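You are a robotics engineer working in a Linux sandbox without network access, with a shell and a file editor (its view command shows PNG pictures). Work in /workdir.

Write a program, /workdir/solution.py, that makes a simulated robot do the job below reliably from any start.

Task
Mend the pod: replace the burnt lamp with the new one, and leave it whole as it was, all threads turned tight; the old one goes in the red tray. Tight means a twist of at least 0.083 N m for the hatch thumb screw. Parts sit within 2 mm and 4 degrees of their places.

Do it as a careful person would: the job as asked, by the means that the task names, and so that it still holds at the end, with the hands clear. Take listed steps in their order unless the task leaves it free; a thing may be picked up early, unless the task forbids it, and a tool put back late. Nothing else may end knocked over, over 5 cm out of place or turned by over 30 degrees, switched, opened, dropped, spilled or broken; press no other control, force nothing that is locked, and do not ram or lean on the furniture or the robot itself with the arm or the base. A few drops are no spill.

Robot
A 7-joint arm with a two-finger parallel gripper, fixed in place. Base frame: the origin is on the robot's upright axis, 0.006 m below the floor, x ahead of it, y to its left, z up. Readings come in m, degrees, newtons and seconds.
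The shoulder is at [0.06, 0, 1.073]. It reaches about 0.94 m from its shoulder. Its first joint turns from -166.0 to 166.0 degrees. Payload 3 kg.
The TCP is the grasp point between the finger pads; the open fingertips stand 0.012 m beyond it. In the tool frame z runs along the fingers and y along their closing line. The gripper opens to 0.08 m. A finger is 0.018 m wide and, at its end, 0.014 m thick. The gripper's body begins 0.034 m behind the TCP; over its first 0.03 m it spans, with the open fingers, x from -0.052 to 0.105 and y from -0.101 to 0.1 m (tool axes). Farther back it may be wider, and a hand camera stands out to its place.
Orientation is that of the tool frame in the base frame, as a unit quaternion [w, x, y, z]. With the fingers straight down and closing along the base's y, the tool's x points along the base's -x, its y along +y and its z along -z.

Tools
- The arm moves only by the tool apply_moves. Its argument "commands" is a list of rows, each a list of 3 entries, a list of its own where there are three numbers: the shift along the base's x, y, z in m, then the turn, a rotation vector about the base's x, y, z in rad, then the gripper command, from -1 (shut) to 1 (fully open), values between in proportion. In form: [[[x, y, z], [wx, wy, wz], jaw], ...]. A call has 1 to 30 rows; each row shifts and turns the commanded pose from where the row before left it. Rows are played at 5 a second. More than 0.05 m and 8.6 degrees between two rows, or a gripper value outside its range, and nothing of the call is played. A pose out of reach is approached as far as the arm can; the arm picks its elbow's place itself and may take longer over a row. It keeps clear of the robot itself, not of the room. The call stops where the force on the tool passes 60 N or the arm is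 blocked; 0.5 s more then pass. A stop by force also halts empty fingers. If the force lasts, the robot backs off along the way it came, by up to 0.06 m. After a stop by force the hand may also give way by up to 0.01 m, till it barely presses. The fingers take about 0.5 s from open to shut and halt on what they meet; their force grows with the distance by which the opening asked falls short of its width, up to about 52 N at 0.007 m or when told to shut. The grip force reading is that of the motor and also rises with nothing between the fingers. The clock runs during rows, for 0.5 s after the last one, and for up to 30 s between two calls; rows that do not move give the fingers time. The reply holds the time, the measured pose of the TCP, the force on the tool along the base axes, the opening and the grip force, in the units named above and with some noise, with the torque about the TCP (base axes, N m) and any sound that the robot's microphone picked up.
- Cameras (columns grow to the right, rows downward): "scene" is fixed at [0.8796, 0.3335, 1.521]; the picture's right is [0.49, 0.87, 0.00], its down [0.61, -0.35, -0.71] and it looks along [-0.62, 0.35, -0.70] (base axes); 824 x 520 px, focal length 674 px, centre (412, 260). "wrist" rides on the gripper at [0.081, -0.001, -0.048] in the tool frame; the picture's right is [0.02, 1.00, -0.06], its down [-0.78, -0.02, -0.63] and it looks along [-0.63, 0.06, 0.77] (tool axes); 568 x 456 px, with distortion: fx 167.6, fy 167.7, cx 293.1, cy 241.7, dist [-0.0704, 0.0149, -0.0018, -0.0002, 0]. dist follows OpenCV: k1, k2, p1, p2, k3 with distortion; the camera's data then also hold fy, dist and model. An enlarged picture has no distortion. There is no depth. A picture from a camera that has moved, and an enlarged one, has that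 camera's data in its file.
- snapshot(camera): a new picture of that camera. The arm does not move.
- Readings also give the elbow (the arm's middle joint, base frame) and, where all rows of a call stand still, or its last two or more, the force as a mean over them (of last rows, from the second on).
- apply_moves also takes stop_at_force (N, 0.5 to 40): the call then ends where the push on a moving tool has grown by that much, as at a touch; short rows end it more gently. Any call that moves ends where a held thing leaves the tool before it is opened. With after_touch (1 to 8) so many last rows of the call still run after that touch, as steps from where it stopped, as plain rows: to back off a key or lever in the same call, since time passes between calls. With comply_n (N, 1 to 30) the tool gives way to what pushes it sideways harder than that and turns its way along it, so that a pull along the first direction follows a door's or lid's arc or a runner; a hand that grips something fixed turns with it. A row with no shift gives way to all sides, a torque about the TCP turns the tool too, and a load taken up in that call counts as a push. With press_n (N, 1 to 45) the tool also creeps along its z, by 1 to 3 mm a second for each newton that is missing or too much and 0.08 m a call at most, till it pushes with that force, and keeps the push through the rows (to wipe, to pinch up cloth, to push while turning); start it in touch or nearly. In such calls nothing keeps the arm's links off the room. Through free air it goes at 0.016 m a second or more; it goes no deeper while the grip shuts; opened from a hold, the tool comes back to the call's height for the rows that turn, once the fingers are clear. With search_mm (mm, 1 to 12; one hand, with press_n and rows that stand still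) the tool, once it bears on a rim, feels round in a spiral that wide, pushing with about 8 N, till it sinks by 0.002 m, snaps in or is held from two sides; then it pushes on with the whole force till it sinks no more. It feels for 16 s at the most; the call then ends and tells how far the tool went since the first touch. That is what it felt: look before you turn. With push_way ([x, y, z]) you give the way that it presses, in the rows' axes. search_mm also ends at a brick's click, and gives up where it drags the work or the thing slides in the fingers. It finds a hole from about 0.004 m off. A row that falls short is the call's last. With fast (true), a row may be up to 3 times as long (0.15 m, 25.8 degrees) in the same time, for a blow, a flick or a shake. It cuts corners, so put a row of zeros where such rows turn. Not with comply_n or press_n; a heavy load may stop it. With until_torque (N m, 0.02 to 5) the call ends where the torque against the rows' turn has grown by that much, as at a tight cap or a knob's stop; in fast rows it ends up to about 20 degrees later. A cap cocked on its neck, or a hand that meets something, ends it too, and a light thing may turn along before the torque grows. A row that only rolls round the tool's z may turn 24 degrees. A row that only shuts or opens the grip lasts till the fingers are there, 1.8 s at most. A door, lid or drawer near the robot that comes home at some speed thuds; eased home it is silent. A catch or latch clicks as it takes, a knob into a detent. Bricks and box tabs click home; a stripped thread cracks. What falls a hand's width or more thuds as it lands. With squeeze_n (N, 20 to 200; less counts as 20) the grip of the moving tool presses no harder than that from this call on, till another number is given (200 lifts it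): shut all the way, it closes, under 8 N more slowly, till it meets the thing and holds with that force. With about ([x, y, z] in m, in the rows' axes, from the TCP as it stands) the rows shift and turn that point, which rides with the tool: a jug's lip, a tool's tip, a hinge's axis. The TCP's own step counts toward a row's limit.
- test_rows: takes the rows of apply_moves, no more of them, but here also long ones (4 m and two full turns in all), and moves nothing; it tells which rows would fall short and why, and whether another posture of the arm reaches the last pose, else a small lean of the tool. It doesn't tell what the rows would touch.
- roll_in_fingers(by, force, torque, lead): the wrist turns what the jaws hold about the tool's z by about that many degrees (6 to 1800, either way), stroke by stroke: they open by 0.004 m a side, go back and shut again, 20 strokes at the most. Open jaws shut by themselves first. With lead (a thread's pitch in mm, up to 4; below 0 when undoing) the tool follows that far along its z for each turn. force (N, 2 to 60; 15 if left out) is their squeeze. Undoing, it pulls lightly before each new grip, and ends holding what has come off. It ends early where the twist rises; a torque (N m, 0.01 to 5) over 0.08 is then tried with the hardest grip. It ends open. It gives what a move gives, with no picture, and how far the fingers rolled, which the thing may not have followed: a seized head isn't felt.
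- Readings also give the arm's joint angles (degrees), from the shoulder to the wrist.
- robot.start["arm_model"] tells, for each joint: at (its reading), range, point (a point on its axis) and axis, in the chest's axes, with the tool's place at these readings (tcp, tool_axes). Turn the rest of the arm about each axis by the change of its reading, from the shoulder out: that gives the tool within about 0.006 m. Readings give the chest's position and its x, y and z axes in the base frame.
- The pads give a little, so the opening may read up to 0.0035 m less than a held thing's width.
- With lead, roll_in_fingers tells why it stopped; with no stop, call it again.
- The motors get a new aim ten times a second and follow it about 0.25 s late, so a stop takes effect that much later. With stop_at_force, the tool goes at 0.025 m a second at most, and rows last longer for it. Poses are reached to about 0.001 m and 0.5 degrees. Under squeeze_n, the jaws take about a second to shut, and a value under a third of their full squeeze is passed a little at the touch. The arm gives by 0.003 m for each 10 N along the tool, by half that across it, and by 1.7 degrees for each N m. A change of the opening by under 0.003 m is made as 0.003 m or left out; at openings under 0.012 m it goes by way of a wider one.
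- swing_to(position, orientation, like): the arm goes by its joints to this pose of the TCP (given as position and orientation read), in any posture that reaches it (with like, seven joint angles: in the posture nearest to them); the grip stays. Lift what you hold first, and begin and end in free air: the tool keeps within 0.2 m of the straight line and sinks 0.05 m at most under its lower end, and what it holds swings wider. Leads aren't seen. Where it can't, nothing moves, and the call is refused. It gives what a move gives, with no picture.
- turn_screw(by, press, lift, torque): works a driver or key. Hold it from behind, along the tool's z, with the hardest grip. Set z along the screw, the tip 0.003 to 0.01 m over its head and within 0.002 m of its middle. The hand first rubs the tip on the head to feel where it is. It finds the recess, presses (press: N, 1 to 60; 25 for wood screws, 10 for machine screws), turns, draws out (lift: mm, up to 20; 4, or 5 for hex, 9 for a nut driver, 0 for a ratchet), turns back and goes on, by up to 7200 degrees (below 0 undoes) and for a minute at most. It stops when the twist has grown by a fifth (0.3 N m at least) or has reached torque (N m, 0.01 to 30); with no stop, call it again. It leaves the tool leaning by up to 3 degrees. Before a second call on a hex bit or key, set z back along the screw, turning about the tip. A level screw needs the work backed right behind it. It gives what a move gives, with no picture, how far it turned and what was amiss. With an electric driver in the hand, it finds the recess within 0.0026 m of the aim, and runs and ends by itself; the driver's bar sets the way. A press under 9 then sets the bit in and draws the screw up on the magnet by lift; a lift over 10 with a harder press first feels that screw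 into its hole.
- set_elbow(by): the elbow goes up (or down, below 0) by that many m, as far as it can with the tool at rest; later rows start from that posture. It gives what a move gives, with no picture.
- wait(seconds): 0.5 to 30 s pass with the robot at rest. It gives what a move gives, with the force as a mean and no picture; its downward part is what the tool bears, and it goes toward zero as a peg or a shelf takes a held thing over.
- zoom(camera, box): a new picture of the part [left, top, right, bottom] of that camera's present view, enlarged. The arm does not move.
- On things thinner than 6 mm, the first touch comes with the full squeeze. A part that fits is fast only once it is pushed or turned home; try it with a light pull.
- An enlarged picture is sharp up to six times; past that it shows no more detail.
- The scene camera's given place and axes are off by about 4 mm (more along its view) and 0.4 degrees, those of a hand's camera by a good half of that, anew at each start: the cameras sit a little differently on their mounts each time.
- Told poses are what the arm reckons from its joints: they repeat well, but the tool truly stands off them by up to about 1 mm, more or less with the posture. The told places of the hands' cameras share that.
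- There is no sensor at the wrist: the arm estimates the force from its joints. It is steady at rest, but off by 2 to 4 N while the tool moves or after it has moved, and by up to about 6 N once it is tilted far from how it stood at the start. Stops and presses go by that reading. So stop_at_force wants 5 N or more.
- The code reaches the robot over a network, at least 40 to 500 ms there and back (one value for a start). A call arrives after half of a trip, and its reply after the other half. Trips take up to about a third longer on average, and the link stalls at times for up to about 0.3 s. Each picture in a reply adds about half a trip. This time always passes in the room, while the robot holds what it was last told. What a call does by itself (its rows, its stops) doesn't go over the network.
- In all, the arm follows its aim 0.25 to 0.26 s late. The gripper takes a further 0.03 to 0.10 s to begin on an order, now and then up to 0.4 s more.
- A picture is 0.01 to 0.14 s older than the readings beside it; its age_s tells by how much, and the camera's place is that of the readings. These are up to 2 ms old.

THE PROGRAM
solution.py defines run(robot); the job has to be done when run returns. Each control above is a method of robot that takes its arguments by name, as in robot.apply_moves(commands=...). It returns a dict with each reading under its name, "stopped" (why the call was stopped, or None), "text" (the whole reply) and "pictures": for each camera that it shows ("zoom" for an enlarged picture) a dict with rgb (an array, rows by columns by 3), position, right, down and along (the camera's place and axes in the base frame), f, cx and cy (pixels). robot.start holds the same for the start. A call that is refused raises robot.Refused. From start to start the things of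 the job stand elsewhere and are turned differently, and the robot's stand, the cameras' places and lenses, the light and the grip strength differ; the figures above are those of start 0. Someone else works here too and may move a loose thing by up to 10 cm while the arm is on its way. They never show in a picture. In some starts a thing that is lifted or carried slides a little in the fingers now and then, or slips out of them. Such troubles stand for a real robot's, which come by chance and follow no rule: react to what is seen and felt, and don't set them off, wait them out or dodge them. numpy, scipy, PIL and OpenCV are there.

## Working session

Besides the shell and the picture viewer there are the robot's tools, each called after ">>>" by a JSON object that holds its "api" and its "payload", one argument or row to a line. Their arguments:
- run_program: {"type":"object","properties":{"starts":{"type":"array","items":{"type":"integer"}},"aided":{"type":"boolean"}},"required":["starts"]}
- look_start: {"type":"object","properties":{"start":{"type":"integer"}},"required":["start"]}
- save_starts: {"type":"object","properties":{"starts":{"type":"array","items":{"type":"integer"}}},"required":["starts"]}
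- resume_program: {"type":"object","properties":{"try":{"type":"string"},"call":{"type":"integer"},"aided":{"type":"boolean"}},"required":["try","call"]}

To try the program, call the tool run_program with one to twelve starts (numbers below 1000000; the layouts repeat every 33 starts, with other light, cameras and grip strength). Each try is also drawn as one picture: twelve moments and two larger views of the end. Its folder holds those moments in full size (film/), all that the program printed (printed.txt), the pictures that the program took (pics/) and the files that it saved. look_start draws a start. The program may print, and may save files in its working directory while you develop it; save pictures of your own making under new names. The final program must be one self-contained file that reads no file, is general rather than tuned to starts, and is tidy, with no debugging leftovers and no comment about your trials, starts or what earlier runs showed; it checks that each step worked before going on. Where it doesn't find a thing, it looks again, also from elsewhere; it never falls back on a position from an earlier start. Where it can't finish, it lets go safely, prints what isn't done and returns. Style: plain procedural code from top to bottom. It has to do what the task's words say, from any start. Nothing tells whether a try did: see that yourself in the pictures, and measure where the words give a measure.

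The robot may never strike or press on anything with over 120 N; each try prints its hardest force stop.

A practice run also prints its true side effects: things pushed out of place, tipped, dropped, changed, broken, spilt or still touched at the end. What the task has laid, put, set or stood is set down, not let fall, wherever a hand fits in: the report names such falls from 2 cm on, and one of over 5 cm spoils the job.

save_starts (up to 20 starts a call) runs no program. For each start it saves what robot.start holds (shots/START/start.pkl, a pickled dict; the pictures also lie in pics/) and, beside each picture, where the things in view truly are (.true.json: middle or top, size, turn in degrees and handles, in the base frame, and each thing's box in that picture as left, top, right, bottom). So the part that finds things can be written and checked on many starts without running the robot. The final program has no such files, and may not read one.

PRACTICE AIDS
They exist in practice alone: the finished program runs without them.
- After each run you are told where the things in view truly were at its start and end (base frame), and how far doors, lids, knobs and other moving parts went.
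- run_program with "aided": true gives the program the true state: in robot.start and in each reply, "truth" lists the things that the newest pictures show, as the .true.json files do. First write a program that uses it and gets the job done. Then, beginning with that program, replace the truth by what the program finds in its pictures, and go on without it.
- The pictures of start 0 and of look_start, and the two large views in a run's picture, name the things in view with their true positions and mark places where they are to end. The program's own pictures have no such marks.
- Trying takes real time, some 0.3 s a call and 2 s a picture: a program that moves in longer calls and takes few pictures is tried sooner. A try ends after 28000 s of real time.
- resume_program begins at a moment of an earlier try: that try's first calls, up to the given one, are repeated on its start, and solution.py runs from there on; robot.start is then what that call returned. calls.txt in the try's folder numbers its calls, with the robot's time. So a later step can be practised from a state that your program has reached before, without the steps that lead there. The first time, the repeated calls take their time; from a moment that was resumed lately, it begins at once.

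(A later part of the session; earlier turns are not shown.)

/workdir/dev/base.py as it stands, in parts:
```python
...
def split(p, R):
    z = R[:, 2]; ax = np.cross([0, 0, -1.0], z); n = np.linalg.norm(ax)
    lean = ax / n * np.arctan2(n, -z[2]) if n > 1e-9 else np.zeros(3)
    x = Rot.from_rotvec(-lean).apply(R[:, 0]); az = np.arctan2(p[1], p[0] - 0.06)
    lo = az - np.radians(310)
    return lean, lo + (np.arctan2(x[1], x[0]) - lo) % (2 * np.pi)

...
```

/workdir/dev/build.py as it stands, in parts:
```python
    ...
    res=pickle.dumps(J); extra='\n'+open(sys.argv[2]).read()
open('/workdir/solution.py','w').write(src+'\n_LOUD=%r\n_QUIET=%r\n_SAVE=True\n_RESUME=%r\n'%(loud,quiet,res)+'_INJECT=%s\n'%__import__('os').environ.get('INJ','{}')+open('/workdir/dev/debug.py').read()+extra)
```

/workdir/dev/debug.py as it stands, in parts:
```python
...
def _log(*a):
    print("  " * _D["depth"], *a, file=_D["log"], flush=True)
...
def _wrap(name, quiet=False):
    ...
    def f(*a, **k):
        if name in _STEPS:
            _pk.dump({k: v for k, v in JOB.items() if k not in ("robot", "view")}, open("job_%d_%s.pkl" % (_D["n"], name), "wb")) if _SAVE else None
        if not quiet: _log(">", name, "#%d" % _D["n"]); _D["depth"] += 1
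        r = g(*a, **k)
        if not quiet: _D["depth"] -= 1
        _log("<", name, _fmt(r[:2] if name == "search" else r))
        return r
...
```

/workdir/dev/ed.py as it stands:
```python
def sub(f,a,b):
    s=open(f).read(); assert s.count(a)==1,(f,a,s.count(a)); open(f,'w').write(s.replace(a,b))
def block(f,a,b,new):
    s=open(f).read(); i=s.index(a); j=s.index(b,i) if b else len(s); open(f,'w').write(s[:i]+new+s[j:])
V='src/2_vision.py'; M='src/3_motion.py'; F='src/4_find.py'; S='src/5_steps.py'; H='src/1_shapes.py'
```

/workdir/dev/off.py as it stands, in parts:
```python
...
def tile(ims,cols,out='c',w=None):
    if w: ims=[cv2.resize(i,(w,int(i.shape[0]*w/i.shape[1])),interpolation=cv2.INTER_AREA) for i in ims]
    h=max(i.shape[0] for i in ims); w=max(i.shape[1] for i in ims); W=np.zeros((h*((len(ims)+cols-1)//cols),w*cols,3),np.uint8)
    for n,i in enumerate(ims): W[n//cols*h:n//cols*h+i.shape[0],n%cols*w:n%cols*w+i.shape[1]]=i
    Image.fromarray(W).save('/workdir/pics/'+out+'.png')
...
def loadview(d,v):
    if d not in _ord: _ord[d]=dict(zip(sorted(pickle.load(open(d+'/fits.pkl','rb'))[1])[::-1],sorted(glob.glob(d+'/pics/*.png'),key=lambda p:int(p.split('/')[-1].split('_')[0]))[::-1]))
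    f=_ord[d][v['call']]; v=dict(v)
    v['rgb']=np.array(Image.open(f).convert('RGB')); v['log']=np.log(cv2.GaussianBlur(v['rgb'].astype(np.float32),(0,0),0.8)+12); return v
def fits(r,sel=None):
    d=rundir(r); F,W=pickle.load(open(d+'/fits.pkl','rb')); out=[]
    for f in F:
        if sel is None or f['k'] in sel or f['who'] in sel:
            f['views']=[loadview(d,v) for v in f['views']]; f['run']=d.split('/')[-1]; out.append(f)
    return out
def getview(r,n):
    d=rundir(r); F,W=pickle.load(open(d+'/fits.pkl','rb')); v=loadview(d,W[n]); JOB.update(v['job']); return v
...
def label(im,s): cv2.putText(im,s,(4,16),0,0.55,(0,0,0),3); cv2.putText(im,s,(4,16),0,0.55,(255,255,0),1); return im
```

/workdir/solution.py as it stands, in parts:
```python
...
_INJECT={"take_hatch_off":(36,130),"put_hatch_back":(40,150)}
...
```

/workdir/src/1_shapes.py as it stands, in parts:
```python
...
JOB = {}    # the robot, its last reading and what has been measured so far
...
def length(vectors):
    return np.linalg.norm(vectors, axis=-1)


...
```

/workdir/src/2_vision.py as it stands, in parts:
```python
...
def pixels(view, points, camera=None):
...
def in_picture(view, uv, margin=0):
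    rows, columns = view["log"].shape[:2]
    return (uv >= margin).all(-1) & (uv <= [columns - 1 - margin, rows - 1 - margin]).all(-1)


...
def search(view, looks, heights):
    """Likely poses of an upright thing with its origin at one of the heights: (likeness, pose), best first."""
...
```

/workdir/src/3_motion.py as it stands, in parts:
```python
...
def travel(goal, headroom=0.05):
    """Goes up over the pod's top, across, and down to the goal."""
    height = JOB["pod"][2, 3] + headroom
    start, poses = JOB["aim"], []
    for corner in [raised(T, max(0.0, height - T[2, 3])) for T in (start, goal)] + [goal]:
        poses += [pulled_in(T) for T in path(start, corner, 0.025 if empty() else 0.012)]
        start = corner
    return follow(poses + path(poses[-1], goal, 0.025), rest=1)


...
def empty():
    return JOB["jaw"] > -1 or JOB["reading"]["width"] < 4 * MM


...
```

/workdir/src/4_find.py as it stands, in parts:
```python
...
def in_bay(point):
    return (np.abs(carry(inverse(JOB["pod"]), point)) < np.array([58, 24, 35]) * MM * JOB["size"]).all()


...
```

```bash
cd /workdir && cat > dev/sl.py <<'E'
import sys,glob,re
for pat in sys.argv[1:]:
  for d in sorted(glob.glob('/workdir/runs/'+pat),key=lambda p:(p.split('_start')[0],int(p.split('start')[-1]))):
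    L=[re.sub(' +',' ',l.strip()) for l in open(d+'/log.txt')]
    print(d.split('/')[-1],open(d+'/printed.txt').read().split('\n')[0][:40])
    for i,s in enumerate(L):
        if 'left the tool' in s:
            t=[x[5:] for x in L[i+1:i+6] if re.match('TRUE (pod hatch|hatch th|new|burnt)',x)]
            t=[re.sub(r'^(\w+ )*(\w+) \[.*?\] \S+ (\S+) .*',r'\2 tilt \3',x) for x in t]
            f=[x for x in L[i:] if re.match('< find_(hatch|lamp)',x)][:1]
            print('   ','inj ' if 'INJ' in s else 'REAL',s.split()[0],re.search(r'pod\[.*?\|',s).group(0),t,f)
E
python dev/sl.py '026*'
```

```text
026_start33 The pod is mended.
    inj  #101 pod[-6.0 -31.2 46.1| ['hatch tilt 32', 'screw tilt 49'] ['< find_hatch [319.4 657.6 825.1|-5.2 -11.6 29.8]']
    inj  #253 pod[-2.1 -84.2 38.9| ['hatch tilt 0', 'screw tilt 0'] ['< find_hatch [318.4 591.7 779.4|-4.6 -0.0 0.0]']
026_start34 Not done: put the hatch back; tighten th
    inj  #104 pod[-23.2 -83.8 45.9| ['hatch tilt 0', 'screw tilt 0'] ['< find_hatch [201.7 620.0 774.6|-11.5 -0.0 0.3]']
    inj  #271 pod[-12.1 -23.9 48.8| ['hatch tilt 128', 'screw tilt 180'] ['< find_hatch None']
026_start35 The pod is mended.
    inj  #120 pod[-23.6 -84.0 14.7| ['hatch tilt 0', 'screw tilt 0'] ['< find_hatch [618.9 416.2 776.7|-60.0 -0.0 -0.0]']
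    inj  #236 pod[-19.9 -82.1 39.1| ['hatch tilt 0', 'screw tilt 0'] ['< find_hatch [614.0 426.9 776.2|-58.0 -0.0 -0.0]']
026_start36 Not done: put the hatch back; tighten th
    inj  #94 pod[-3.4 -84.0 36.2| ['hatch tilt 0', 'screw tilt 0'] ['< find_hatch [521.8 433.8 774.8|-61.7 -0.3 -0.2]']
    inj  #207 pod[-10.8 -21.3 49.2| ['hatch tilt 122', 'screw tilt 180'] ['< find_hatch None']
026_start37 Not done: put the hatch back; tighten th
    inj  #102 pod[-22.6 -83.8 25.8| ['hatch tilt 0', 'screw tilt 0'] ['< find_hatch [235.3 632.0 780.6|-32.9 -0.0 -0.2]']
    inj  #219 pod[-12.6 -11.4 49.1| ['hatch tilt 128', 'lamp tilt 0', 'screw tilt 118'] ['< find_hatch None']
026_start38 Not done: take the hatch off; put the bu
    inj  #128 pod[-14.0 -71.9 45.6| ['hatch tilt 180', 'screw tilt 71'] ['< find_hatch None']
026_start39 Not done: take the hatch off; put the bu
    inj  #102 pod[-16.3 -52.3 45.6| ['hatch tilt 122', 'screw tilt 180'] ['< find_hatch None']
026_start40 Not done: take the hatch off; put the bu
    inj  #94 pod[-4.5 -63.7 46.1| ['hatch tilt 180', 'screw tilt 70'] ['< find_hatch None']
026_start41 The pod is mended.
    inj  #92 pod[-7.2 -24.2 45.9| ['hatch tilt 0', 'screw tilt 0'] ['< find_hatch [274.4 669.0 814.6|6.9 -0.0 0.0]']
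    inj  #247 pod[-3.7 -83.9 28.8| ['hatch tilt 0', 'screw tilt 0'] ['< find_hatch [287.3 587.8 768.2|7.0 -0.0 0.0]']
026_start42 The pod is mended.
    inj  #93 pod[-6.1 -35.7 46.2| ['hatch tilt 35', 'screw tilt 52'] ['< find_hatch [369.8 692.5 824.7|6.8 -10.9 32.5]']
    inj  #235 pod[-1.4 -85.0 39.1| ['hatch tilt 0', 'screw tilt 0'] ['< find_hatch [389.9 633.7 778.9|12.5 -0.0 -0.0]']
026_start43 The pod is mended.
    inj  #94 pod[7.3 -84.3 47.1| ['hatch tilt 11', 'screw tilt 11'] ['< find_hatch [398.3 521.1 769.7|-9.5 0.1 11.1]']
    inj  #220 pod[-0.8 -57.6 48.9| ['hatch tilt 0', 'screw tilt 0'] ['< find_hatch [397.7 560.4 773.9|2.6 -0.2 -0.0]']
026_start44 The pod is mended.
    inj  #92 pod[-8.7 -20.3 45.9| ['hatch tilt 0', 'screw tilt 0'] ['< find_hatch [381.6 536.2 832.3|-37.0 -0.5 0.8]']
    inj  #238 pod[-13.0 -84.8 17.5| ['hatch tilt 0', 'screw tilt 0'] ['< find_hatch [327.2 472.1 782.9|-36.9 -0.0 -0.0]']
```

```bash
cd /workdir && python dev/ev.py '026_start36' | grep -o "#[0-9]* STOP.\{60\}"; python - <<'E'
exec(open('dev/ed.py').read())
sub(M,"0.025 if empty() else 0.012","0.025")
sub('dev/debug.py','''        if not quiet: _log(">", name''','''        if name == _INJECT.get("stop"): return False
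        if not quiet: _log(">", name''')
E
INJ='{"scrap_burnt_lamp":(4,75),"fit_new_lamp":(8,110),"stop":"put_hatch_back"}' python dev/build.py
```

```text
#177 STOP push_home stopped in row 2: the force on the tool passed it
```

>>> {"api": "run_program", "payload": {
  "starts": [45,46,47,49,50,51,52,53,54,55,56,57],
  "aided": true
}}

```text
start 45: the program ran to its end; ended at 599 s after 225 calls; force stops 0; side effects: none; picture: runs/027_start45/film.png
truly, at the start (base frame, m): pod hatch middle [0.631, 0.42, 0.81], turned -42.0 degrees; new lamp middle [0.716, 0.242, 0.749], turned -162.0 degrees; hatch thumb screw middle [0.659, 0.395, 0.817], turned -120.0 degrees; red tray top [0.458, 0.585, 0.746], turned 50.0 degrees
truly, at the end (base frame, m): pod hatch middle [0.579, 0.354, 0.762], turned -42.0 degrees; new lamp middle [0.716, 0.242, 0.749], turned -162.0 degrees; hatch thumb screw middle [0.607, 0.329, 0.768], turned -60.0 degrees; burnt lamp middle [0.602, 0.448, 0.797], turned 48.0 degrees; red tray top [0.458, 0.585, 0.746], turned 50.0 degrees; red tray middle [0.458, 0.585, 0.75], turned 50.0 degrees; engine pod middle [0.628, 0.423, 0.779], turned -43.0 degrees; engine pod board middle [0.63, 0.403, 0.745], turned -39.0 degrees; engine pod leaflet middle [0.84, 0.62, 0.866], turned -23.0 degrees
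Not done: put the burnt lamp in the red tray; fit the new lamp; put the hatch back; tighten the thumb screw
calls 224 sim 599 cpu 22

start 46: the program ran to its end; ended at 596 s after 252 calls; force stops 0; side effects: none; picture: runs/027_start46/film.png
truly, at the start (base frame, m): pod hatch middle [0.265, 0.674, 0.823], turned 20.0 degrees; new lamp middle [0.517, 0.643, 0.762], turned -11.0 degrees; hatch thumb screw middle [0.301, 0.687, 0.829], turned 177.0 degrees; red tray top [0.036, 0.701, 0.76], turned -75.0 degrees; red tray middle [0.036, 0.701, 0.764], turned -75.0 degrees
truly, at the end (base frame, m): pod hatch middle [0.305, 0.597, 0.775], turned 18.0 degrees; new lamp middle [0.252, 0.666, 0.812], turned -161.0 degrees; hatch thumb screw middle [0.341, 0.61, 0.781], turned -33.0 degrees; burnt lamp middle [0.036, 0.701, 0.767], turned 20.0 degrees; red tray top [0.036, 0.702, 0.76], turned -75.0 degrees; engine pod middle [0.261, 0.67, 0.792], turned 19.0 degrees; engine pod board middle [0.279, 0.673, 0.758], turned 7.0 degrees; red tray middle [0.036, 0.702, 0.764], turned -75.0 degrees; engine pod leaflet middle [0.27, 0.944, 0.879], turned 17.0 degrees
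Not done: put the hatch back; tighten the thumb screw
calls 250 sim 596 cpu 26

start 47: the program ran to its end; ended at 595 s after 222 calls; force stops 0; side effects: none; picture: runs/027_start47/film.png
truly, at the start (base frame, m): pod hatch middle [0.325, 0.753, 0.823], turned -10.0 degrees; new lamp middle [0.51, 0.614, 0.752], turned 1.0 degrees; hatch thumb screw middle [0.362, 0.746, 0.829], turned -10.0 degrees; red tray top [0.042, 0.782, 0.759], turned 93.0 degrees; red tray middle [0.042, 0.782, 0.763], turned 93.0 degrees; engine pod middle [0.32, 0.753, 0.792], turned -10.0 degrees
truly, at the end (base frame, m): pod hatch middle [0.294, 0.67, 0.774], turned -13.0 degrees; new lamp middle [0.51, 0.614, 0.752], turned 1.0 degrees; hatch thumb screw middle [0.331, 0.661, 0.78], turned 11.0 degrees; burnt lamp middle [0.338, 0.742, 0.811], turned 39.0 degrees; red tray top [0.043, 0.783, 0.759], turned 93.0 degrees; engine pod middle [0.323, 0.751, 0.792], turned -13.0 degrees; engine pod board middle [0.306, 0.754, 0.758], turned 3.0 degrees; engine pod leaflet middle [0.377, 1.04, 0.878], turned 5.0 degrees; red tray middle [0.043, 0.783, 0.763], turned 93.0 degrees
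Not done: put the burnt lamp in the red tray; fit the new lamp; put the hatch back; tighten the thumb screw
calls 221 sim 595 cpu 19

start 49: the program ran to its end; ended at 463 s after 196 calls; force stops 0; side effects: none; picture: runs/027_start49/film.png
truly, at the start (base frame, m): pod hatch middle [0.675, 0.397, 0.816], turned -67.0 degrees; new lamp middle [0.77, 0.187, 0.756], turned 85.0 degrees; hatch thumb screw middle [0.689, 0.362, 0.823], turned 39.0 degrees; red tray top [0.559, 0.595, 0.754], turned -137.0 degrees; red tray middle [0.559, 0.595, 0.758], turned -137.0 degrees; engine pod middle [0.673, 0.401, 0.786], turned -67.0 degrees
truly, at the end (base frame, m): pod hatch middle [0.592, 0.377, 0.768], turned -66.0 degrees; new lamp middle [0.77, 0.188, 0.756], turned 85.0 degrees; hatch thumb screw middle [0.607, 0.342, 0.774], turned -153.0 degrees; burnt lamp middle [0.667, 0.409, 0.809], turned -67.0 degrees; red tray top [0.559, 0.595, 0.754], turned -137.0 degrees; engine pod middle [0.673, 0.401, 0.786], turned -67.0 degrees; engine pod board middle [0.688, 0.397, 0.752], turned -47.0 degrees; red tray middle [0.559, 0.595, 0.758], turned -137.0 degrees; engine pod leaflet middle [0.861, 0.603, 0.873], turned -49.0 degrees
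Not done: put the burnt lamp in the red tray; fit the new lamp; put the hatch back; tighten the thumb screw
calls 195 sim 463 cpu 15

start 50: the program ran to its end; ended at 767 s after 306 calls; force stops 0; side effects: none; picture: runs/027_start50/film.png
truly, at the start (base frame, m): pod hatch middle [0.303, 0.725, 0.813], turned -9.0 degrees; new lamp middle [0.579, 0.602, 0.753], turned -63.0 degrees; hatch thumb screw middle [0.341, 0.719, 0.82], turned -9.0 degrees; red tray top [0.08, 0.734, 0.75], turned -121.0 degrees
truly, at the end (base frame, m): pod hatch middle [0.294, 0.639, 0.765], turned -10.0 degrees; new lamp middle [0.289, 0.727, 0.803], turned 171.0 degrees; hatch thumb screw middle [0.332, 0.633, 0.771], turned -177.0 degrees; burnt lamp middle [0.079, 0.735, 0.757], turned 0.0 degrees; red tray top [0.08, 0.736, 0.75], turned -121.0 degrees; engine pod middle [0.299, 0.725, 0.783], turned -9.0 degrees; engine pod board middle [0.3, 0.692, 0.749], turned -3.0 degrees; engine pod leaflet middle [0.4, 0.953, 0.87], turned -1.0 degrees; red tray middle [0.08, 0.736, 0.755], turned -121.0 degrees
Not done: put the hatch back; tighten the thumb screw
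calls 304 sim 766 cpu 35

start 51: the program ran to its end; ended at 462 s after 187 calls; force stops 0; side effects: none; picture: runs/027_start51/film.png
truly, at the start (base frame, m): pod hatch middle [0.297, 0.732, 0.808], turned -8.0 degrees; new lamp middle [0.508, 0.676, 0.746], turned 169.0 degrees; hatch thumb screw middle [0.335, 0.727, 0.816], turned -126.0 degrees; engine pod middle [0.293, 0.733, 0.777], turned -8.0 degrees; engine pod board middle [0.274, 0.708, 0.742], turned 4.0 degrees
truly, at the end (base frame, m): pod hatch middle [0.28, 0.649, 0.759], turned -8.0 degrees; new lamp middle [0.508, 0.676, 0.746], turned 169.0 degrees; hatch thumb screw middle [0.318, 0.644, 0.765], turned -20.0 degrees; burnt lamp middle [0.28, 0.724, 0.797], turned 172.0 degrees; red tray top [0.045, 0.741, 0.744], turned -103.0 degrees; engine pod middle [0.293, 0.733, 0.777], turned -8.0 degrees; engine pod board middle [0.275, 0.708, 0.742], turned 4.0 degrees; red tray middle [0.045, 0.741, 0.748], turned -103.0 degrees; engine pod leaflet middle [0.246, 1.01, 0.863], turned -15.0 degrees
Not done: put the burnt lamp in the red tray; fit the new lamp; put the hatch back; tighten the thumb screw
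calls 186 sim 462 cpu 15

start 52: the program ran to its end; ended at 619 s after 247 calls; force stops 1, the hardest at 60 N; side effects: none; picture: runs/027_start52/film.png
truly, at the start (base frame, m): pod hatch middle [0.706, 0.421, 0.811], turned -27.0 degrees; new lamp middle [0.794, 0.224, 0.749], turned -22.0 degrees; hatch thumb screw middle [0.74, 0.404, 0.818], turned 125.0 degrees; red tray top [0.545, 0.606, 0.747], turned 116.0 degrees
truly, at the end (base frame, m): pod hatch middle [0.664, 0.352, 0.762], turned -27.0 degrees; new lamp middle [0.795, 0.228, 0.749], turned -21.0 degrees; hatch thumb screw middle [0.698, 0.335, 0.768], turned -87.0 degrees; burnt lamp middle [0.729, 0.416, 0.804], turned -124.0 degrees; red tray top [0.546, 0.61, 0.747], turned 116.0 degrees; engine pod middle [0.703, 0.428, 0.78], turned -27.0 degrees; engine pod board middle [0.693, 0.431, 0.745], turned -43.0 degrees; red tray middle [0.546, 0.61, 0.75], turned 116.0 degrees; engine pod leaflet middle [0.843, 0.729, 0.867], turned -40.0 degrees
Not done: put the burnt lamp in the red tray; fit the new lamp; put the hatch back; tighten the thumb screw
calls 246 sim 619 cpu 36

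start 53: the program ran to its end; ended at 624 s after 244 calls; force stops 0; side effects: none; picture: runs/027_start53/film.png
truly, at the start (base frame, m): pod hatch middle [0.23, 0.671, 0.814], turned -18.0 degrees; new lamp middle [0.491, 0.635, 0.753], turned 146.0 degrees; hatch thumb screw middle [0.266, 0.659, 0.821], turned 99.0 degrees; engine pod middle [0.226, 0.672, 0.784], turned -18.0 degrees; engine pod board middle [0.256, 0.653, 0.749], turned -5.0 degrees
truly, at the end (base frame, m): pod hatch middle [0.207, 0.589, 0.766], turned -18.0 degrees; new lamp middle [0.216, 0.675, 0.803], turned -19.0 degrees; hatch thumb screw middle [0.243, 0.577, 0.772], turned 46.0 degrees; burnt lamp middle [0.025, 0.731, 0.759], turned -61.0 degrees; red tray top [0.024, 0.731, 0.751], turned -59.0 degrees; engine pod middle [0.226, 0.671, 0.784], turned -19.0 degrees; engine pod board middle [0.257, 0.654, 0.749], turned -5.0 degrees; red tray middle [0.024, 0.731, 0.755], turned -59.0 degrees; engine pod leaflet middle [0.206, 0.96, 0.87], turned 8.0 degrees
Not done: put the hatch back; tighten the thumb screw
calls 242 sim 624 cpu 30

start 54: the program ran to its end; ended at 575 s after 222 calls; force stops 0; side effects: none; picture: runs/027_start54/film.png
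truly, at the start (base frame, m): pod hatch middle [0.258, 0.699, 0.807], turned 10.0 degrees; new lamp middle [0.49, 0.686, 0.749], turned -151.0 degrees; hatch thumb screw middle [0.293, 0.705, 0.813], turned 10.0 degrees; red tray top [-0.011, 0.761, 0.747], turned 108.0 degrees; engine pod middle [0.254, 0.698, 0.778], turned 10.0 degrees
truly, at the end (base frame, m): pod hatch middle [0.276, 0.616, 0.761], turned 9.0 degrees; new lamp middle [0.481, 0.765, 0.749], turned -151.0 degrees; hatch thumb screw middle [0.312, 0.622, 0.767], turned -172.0 degrees; burnt lamp middle [-0.01, 0.761, 0.753], turned 13.0 degrees; red tray top [-0.011, 0.762, 0.747], turned 108.0 degrees; engine pod middle [0.255, 0.698, 0.778], turned 9.0 degrees; engine pod board middle [0.244, 0.692, 0.746], turned -3.0 degrees; engine pod leaflet middle [0.162, 1.017, 0.866], turned 0.0 degrees; red tray middle [-0.011, 0.762, 0.751], turned 108.0 degrees
Not done: fit the new lamp; put the hatch back; tighten the thumb screw
calls 219 sim 575 cpu 24

start 55: the program ran to its end; ended at 509 s after 183 calls; force stops 0; side effects: none; picture: runs/027_start55/film.png
truly, at the start (base frame, m): pod hatch middle [0.212, 0.732, 0.821], turned -7.0 degrees; new lamp middle [0.417, 0.566, 0.752], turned -146.0 degrees; hatch thumb screw middle [0.249, 0.727, 0.828], turned 73.0 degrees; red tray top [0.001, 0.739, 0.759], turned -29.0 degrees; red tray middle [0.001, 0.739, 0.764], turned -29.0 degrees
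truly, at the end (base frame, m): pod hatch middle [0.208, 0.648, 0.774], turned -7.0 degrees; new lamp middle [0.417, 0.566, 0.752], turned -146.0 degrees; hatch thumb screw middle [0.245, 0.644, 0.78], turned -47.0 degrees; burnt lamp middle [0.179, 0.745, 0.809], turned 0.0 degrees; red tray top [0.001, 0.74, 0.759], turned -29.0 degrees; engine pod middle [0.208, 0.732, 0.791], turned -7.0 degrees; engine pod board middle [0.211, 0.7, 0.758], turned 0.0 degrees; red tray middle [0.001, 0.74, 0.764], turned -29.0 degrees; engine pod leaflet middle [0.242, 0.989, 0.878], turned -1.0 degrees
Not done: put the burnt lamp in the red tray; fit the new lamp; put the hatch back; tighten the thumb screw
calls 182 sim 509 cpu 72

start 56: the program ran to its end; ended at 647 s after 245 calls; force stops 0; side effects: none; picture: runs/027_start56/film.png
truly, at the start (base frame, m): pod hatch middle [0.267, 0.744, 0.807], turned 5.0 degrees; new lamp middle [0.497, 0.661, 0.746], turned -52.0 degrees; hatch thumb screw middle [0.305, 0.747, 0.813], turned -159.0 degrees; red tray top [0.047, 0.776, 0.744], turned -81.0 degrees
truly, at the end (base frame, m): pod hatch middle [0.279, 0.66, 0.758], turned 5.0 degrees; new lamp middle [0.497, 0.661, 0.746], turned -52.0 degrees; hatch thumb screw middle [0.317, 0.664, 0.765], turned 109.0 degrees; burnt lamp middle [0.247, 0.751, 0.796], turned 5.0 degrees; red tray top [0.047, 0.776, 0.744], turned -81.0 degrees; engine pod middle [0.264, 0.743, 0.776], turned 5.0 degrees; engine pod board middle [0.291, 0.727, 0.742], turned 2.0 degrees; red tray middle [0.047, 0.776, 0.748], turned -81.0 degrees; engine pod leaflet middle [0.184, 1.016, 0.863], turned 11.0 degrees
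Not done: put the burnt lamp in the red tray; fit the new lamp; put the hatch back; tighten the thumb screw
calls 244 sim 647 cpu 63

start 57: the program ran to its end; ended at 577 s after 205 calls; force stops 0; side effects: none; picture: runs/027_start57/film.png
truly, at the start (base frame, m): pod hatch middle [0.621, 0.403, 0.814], turned -28.0 degrees; new lamp middle [0.753, 0.15, 0.756], turned 19.0 degrees; hatch thumb screw middle [0.653, 0.386, 0.821], turned -28.0 degrees; red tray top [0.45, 0.546, 0.753], turned 168.0 degrees; red tray middle [0.45, 0.546, 0.757], turned 168.0 degrees
truly, at the end (base frame, m): pod hatch middle [0.587, 0.327, 0.768], turned -28.0 degrees; new lamp middle [0.754, 0.15, 0.756], turned 19.0 degrees; hatch thumb screw middle [0.619, 0.311, 0.774], turned 151.0 degrees; burnt lamp middle [0.635, 0.403, 0.802], turned -44.0 degrees; red tray top [0.451, 0.546, 0.753], turned 168.0 degrees; engine pod middle [0.618, 0.405, 0.785], turned -28.0 degrees; red tray middle [0.451, 0.546, 0.757], turned 168.0 degrees; engine pod board middle [0.608, 0.371, 0.752], turned -40.0 degrees; engine pod leaflet middle [0.833, 0.569, 0.874], turned -56.0 degrees
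Not done: put the burnt lamp in the red tray; fit the new lamp; put the hatch back; tighten the thumb screw
calls 204 sim 577 cpu 15
```

```bash
cd /workdir; python dev/sl.py '027*'; cat > dev/t47.py <<'E'
exec(open('/workdir/dev/off.py').read())
import re
ims=[]
for st in (45,47,49,51,52,55,56,57):
    d=f'027_start{st}'; t=open('runs/'+d+'/log.txt').read()
    n0=int(re.search(r'#(\d+) [^\n]*left the tool',t).group(1))
    F,W=pickle.load(open('runs/'+d+'/fits.pkl','rb'))
    ns=[n for n in W if n>n0 and 'two_views' in W[n]['stack']][:2]
    for n in ns[:1]: ims.append(label(getview(d,n)['rgb'].copy(),f'{st} #{n}'))
tile(ims,4,w=420)
E
python dev/t47.py
```

```text
027_start45 Not done: put the burnt lamp in the red 
    inj  #151 pod[-63.7 0.6 49.9| ['lamp tilt 21'] ['< find_lamp None']
027_start46 Not done: put the hatch back; tighten th
    inj  #135 pod[-58.0 22.6 50.3| ['lamp tilt 130'] ['< find_lamp [253.3 685.4 806.9|19.1 -0.2 50.5]']
    inj  #196 pod[227.3 -109.2 10.5| ['lamp tilt 0'] ['< find_lamp [516.9 641.3 755.3|168.1 0.0 0.0]']
027_start47 Not done: put the burnt lamp in the red 
    inj  #152 pod[-64.3 -5.2 49.6| ['lamp tilt 158'] ['< find_lamp None']
027_start49 Not done: put the burnt lamp in the red 
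    inj  #126 pod[-14.7 -0.6 25.9| ['lamp tilt 25'] ['< find_lamp None']
027_start50 Not done: put the hatch back; tighten th
    inj  #138 pod[-16.9 0.9 20.7| ['lamp tilt 15'] ['< find_lamp [282.7 727.4 800.6|168.5 15.5 -0.3]']
    inj  #193 pod[244.8 -63.8 50.8| ['lamp tilt 0'] ['< find_lamp [577.6 603.9 747.3|118.9 0.0 -0.0]']
027_start51 Not done: put the burnt lamp in the red 
    inj  #129 pod[-62.2 -4.8 49.1| ['lamp tilt 137'] ['< find_lamp None']
027_start52 Not done: put the burnt lamp in the red 
    inj  #139 pod[-35.8 9.0 49.4| ['lamp tilt 158'] ['< find_lamp [720.4 407.2 790.9|79.1 20.0 -2.6]']
027_start53 Not done: put the hatch back; tighten th
    inj  #136 pod[-16.7 0.6 21.4| ['lamp tilt 123'] ['< find_lamp [206.0 658.9 799.5|161.5 0.2 57.2]']
    inj  #192 pod[236.8 47.0 50.0| ['lamp tilt 0'] ['< find_lamp [486.6 634.8 746.6|151.7 0.0 0.0]']
027_start54 Not done: fit the new lamp; put the hatc
    inj  #138 pod[-16.9 -0.3 17.3| ['lamp tilt 14'] ['< find_lamp [240.8 696.8 793.8|10.9 -14.5 -0.3]']
    inj  #195 pod[220.8 -50.2 31.3| ['lamp tilt 0'] ['< find_lamp [490.7 689.9 743.0|29.7 -0.0 -0.0]']
027_start55 Not done: put the burnt lamp in the red 
    inj  #129 pod[-15.0 -0.8 25.1| ['lamp tilt 38'] ['< find_lamp [180.7 741.1 803.6|179.3 8.6 35.8]']
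027_start56 Not done: put the burnt lamp in the red 
    inj  #127 pod[-59.9 11.6 49.9| ['lamp tilt 44'] ['< find_lamp [248.6 747.1 791.8|4.9 -0.2 -43.4]']
027_start57 Not done: put the burnt lamp in the red 
    inj  #139 pod[-16.2 0.1 21.3| ['lamp tilt 34'] ['< find_lamp None']
```

View /workdir/pics/c.png

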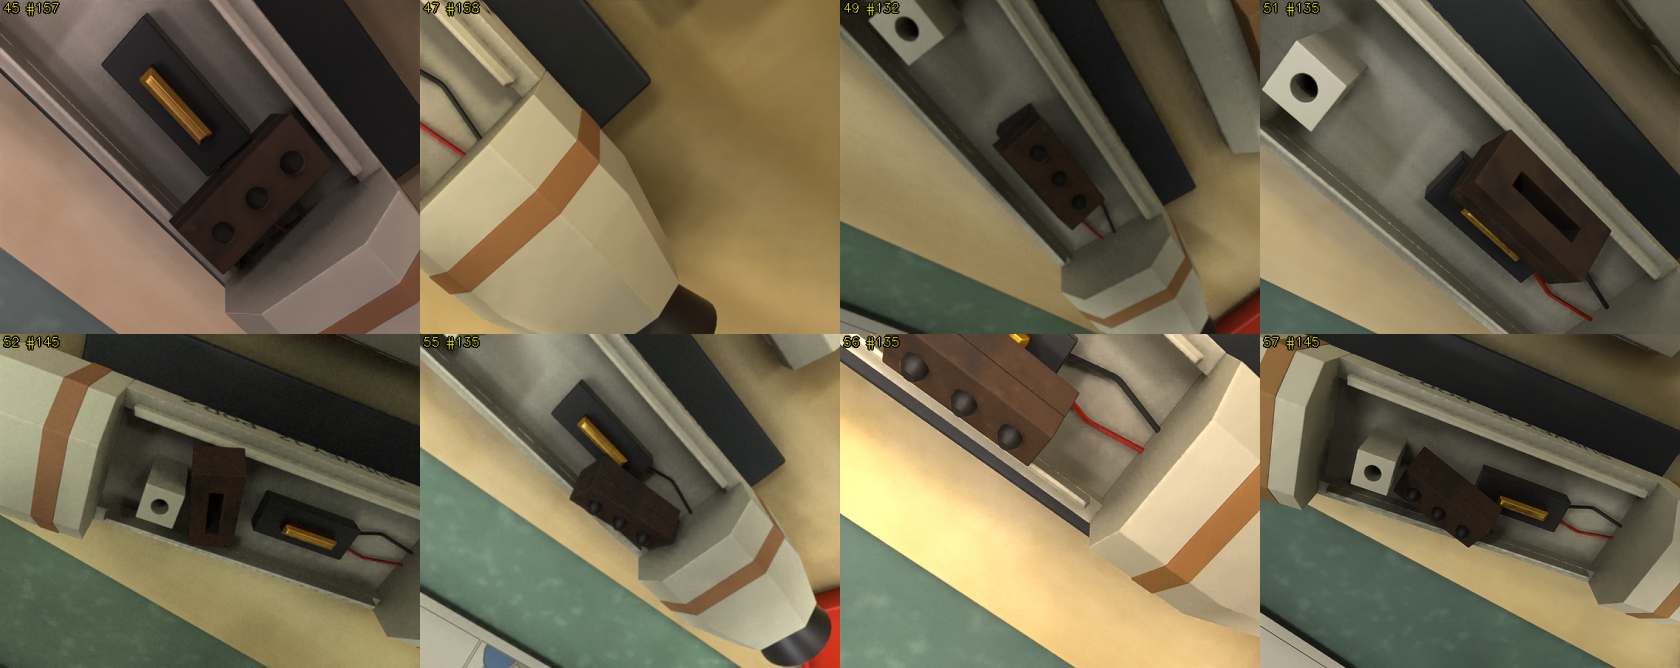

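```bash
cd /workdir && cat > dev/t48.py <<'E'
exec(open('/workdir/dev/off.py').read())
cases=[]
for d in sorted(glob.glob('runs/027_*'))+sorted(glob.glob('runs/02[89]_*')):
    F,W=pickle.load(open(d+'/fits.pkl','rb'))
    ns=[n for n in W if 'two_views' in W[n]['stack'] and 'scrap_burnt_lamp' in W[n]['stack']]
    seen=[]
    for a,b in zip(ns[::2],ns[1::2]):
        tr=W[b]['truth']['burnt lamp']; JOB.update(W[b]['job']); c=np.array(tr[0])
        vs=[loadview(d,W[a]),loadview(d,W[b])]
        if in_bay(c) and all(in_picture(v,pixels(v,c),70) for v in vs) and not any(length(c-s)<.004 for s in seen):
            seen.append(c); cases.append((d[9:],a,vs,tr,W[b]['job']))
pickle.dump(cases,open('/tmp/bay.pkl','wb')); print(len(cases))
ims=[]
for name,a,vs,tr,job in cases[:12]:
    JOB.update(job); v=vs[1]; u=pixels(v,np.array(tr[0])).astype(int)
    ch=v['log']@np.float32((0.9,-1.15,0)); ch=ch-np.median(ch)
    g=np.clip(128+ch*220,0,255).astype(np.uint8)
    im=np.dstack([g]*3); crop=lambda i: np.pad(i,((120,120),(120,120),(0,0)))[u[1]:u[1]+240,u[0]:u[0]+240]
    ims+=[label(crop(v['rgb']).copy(),f'{name} {a}'),crop(im)]
tile(ims,6)
E
python dev/t48.py
```

```text
13
```

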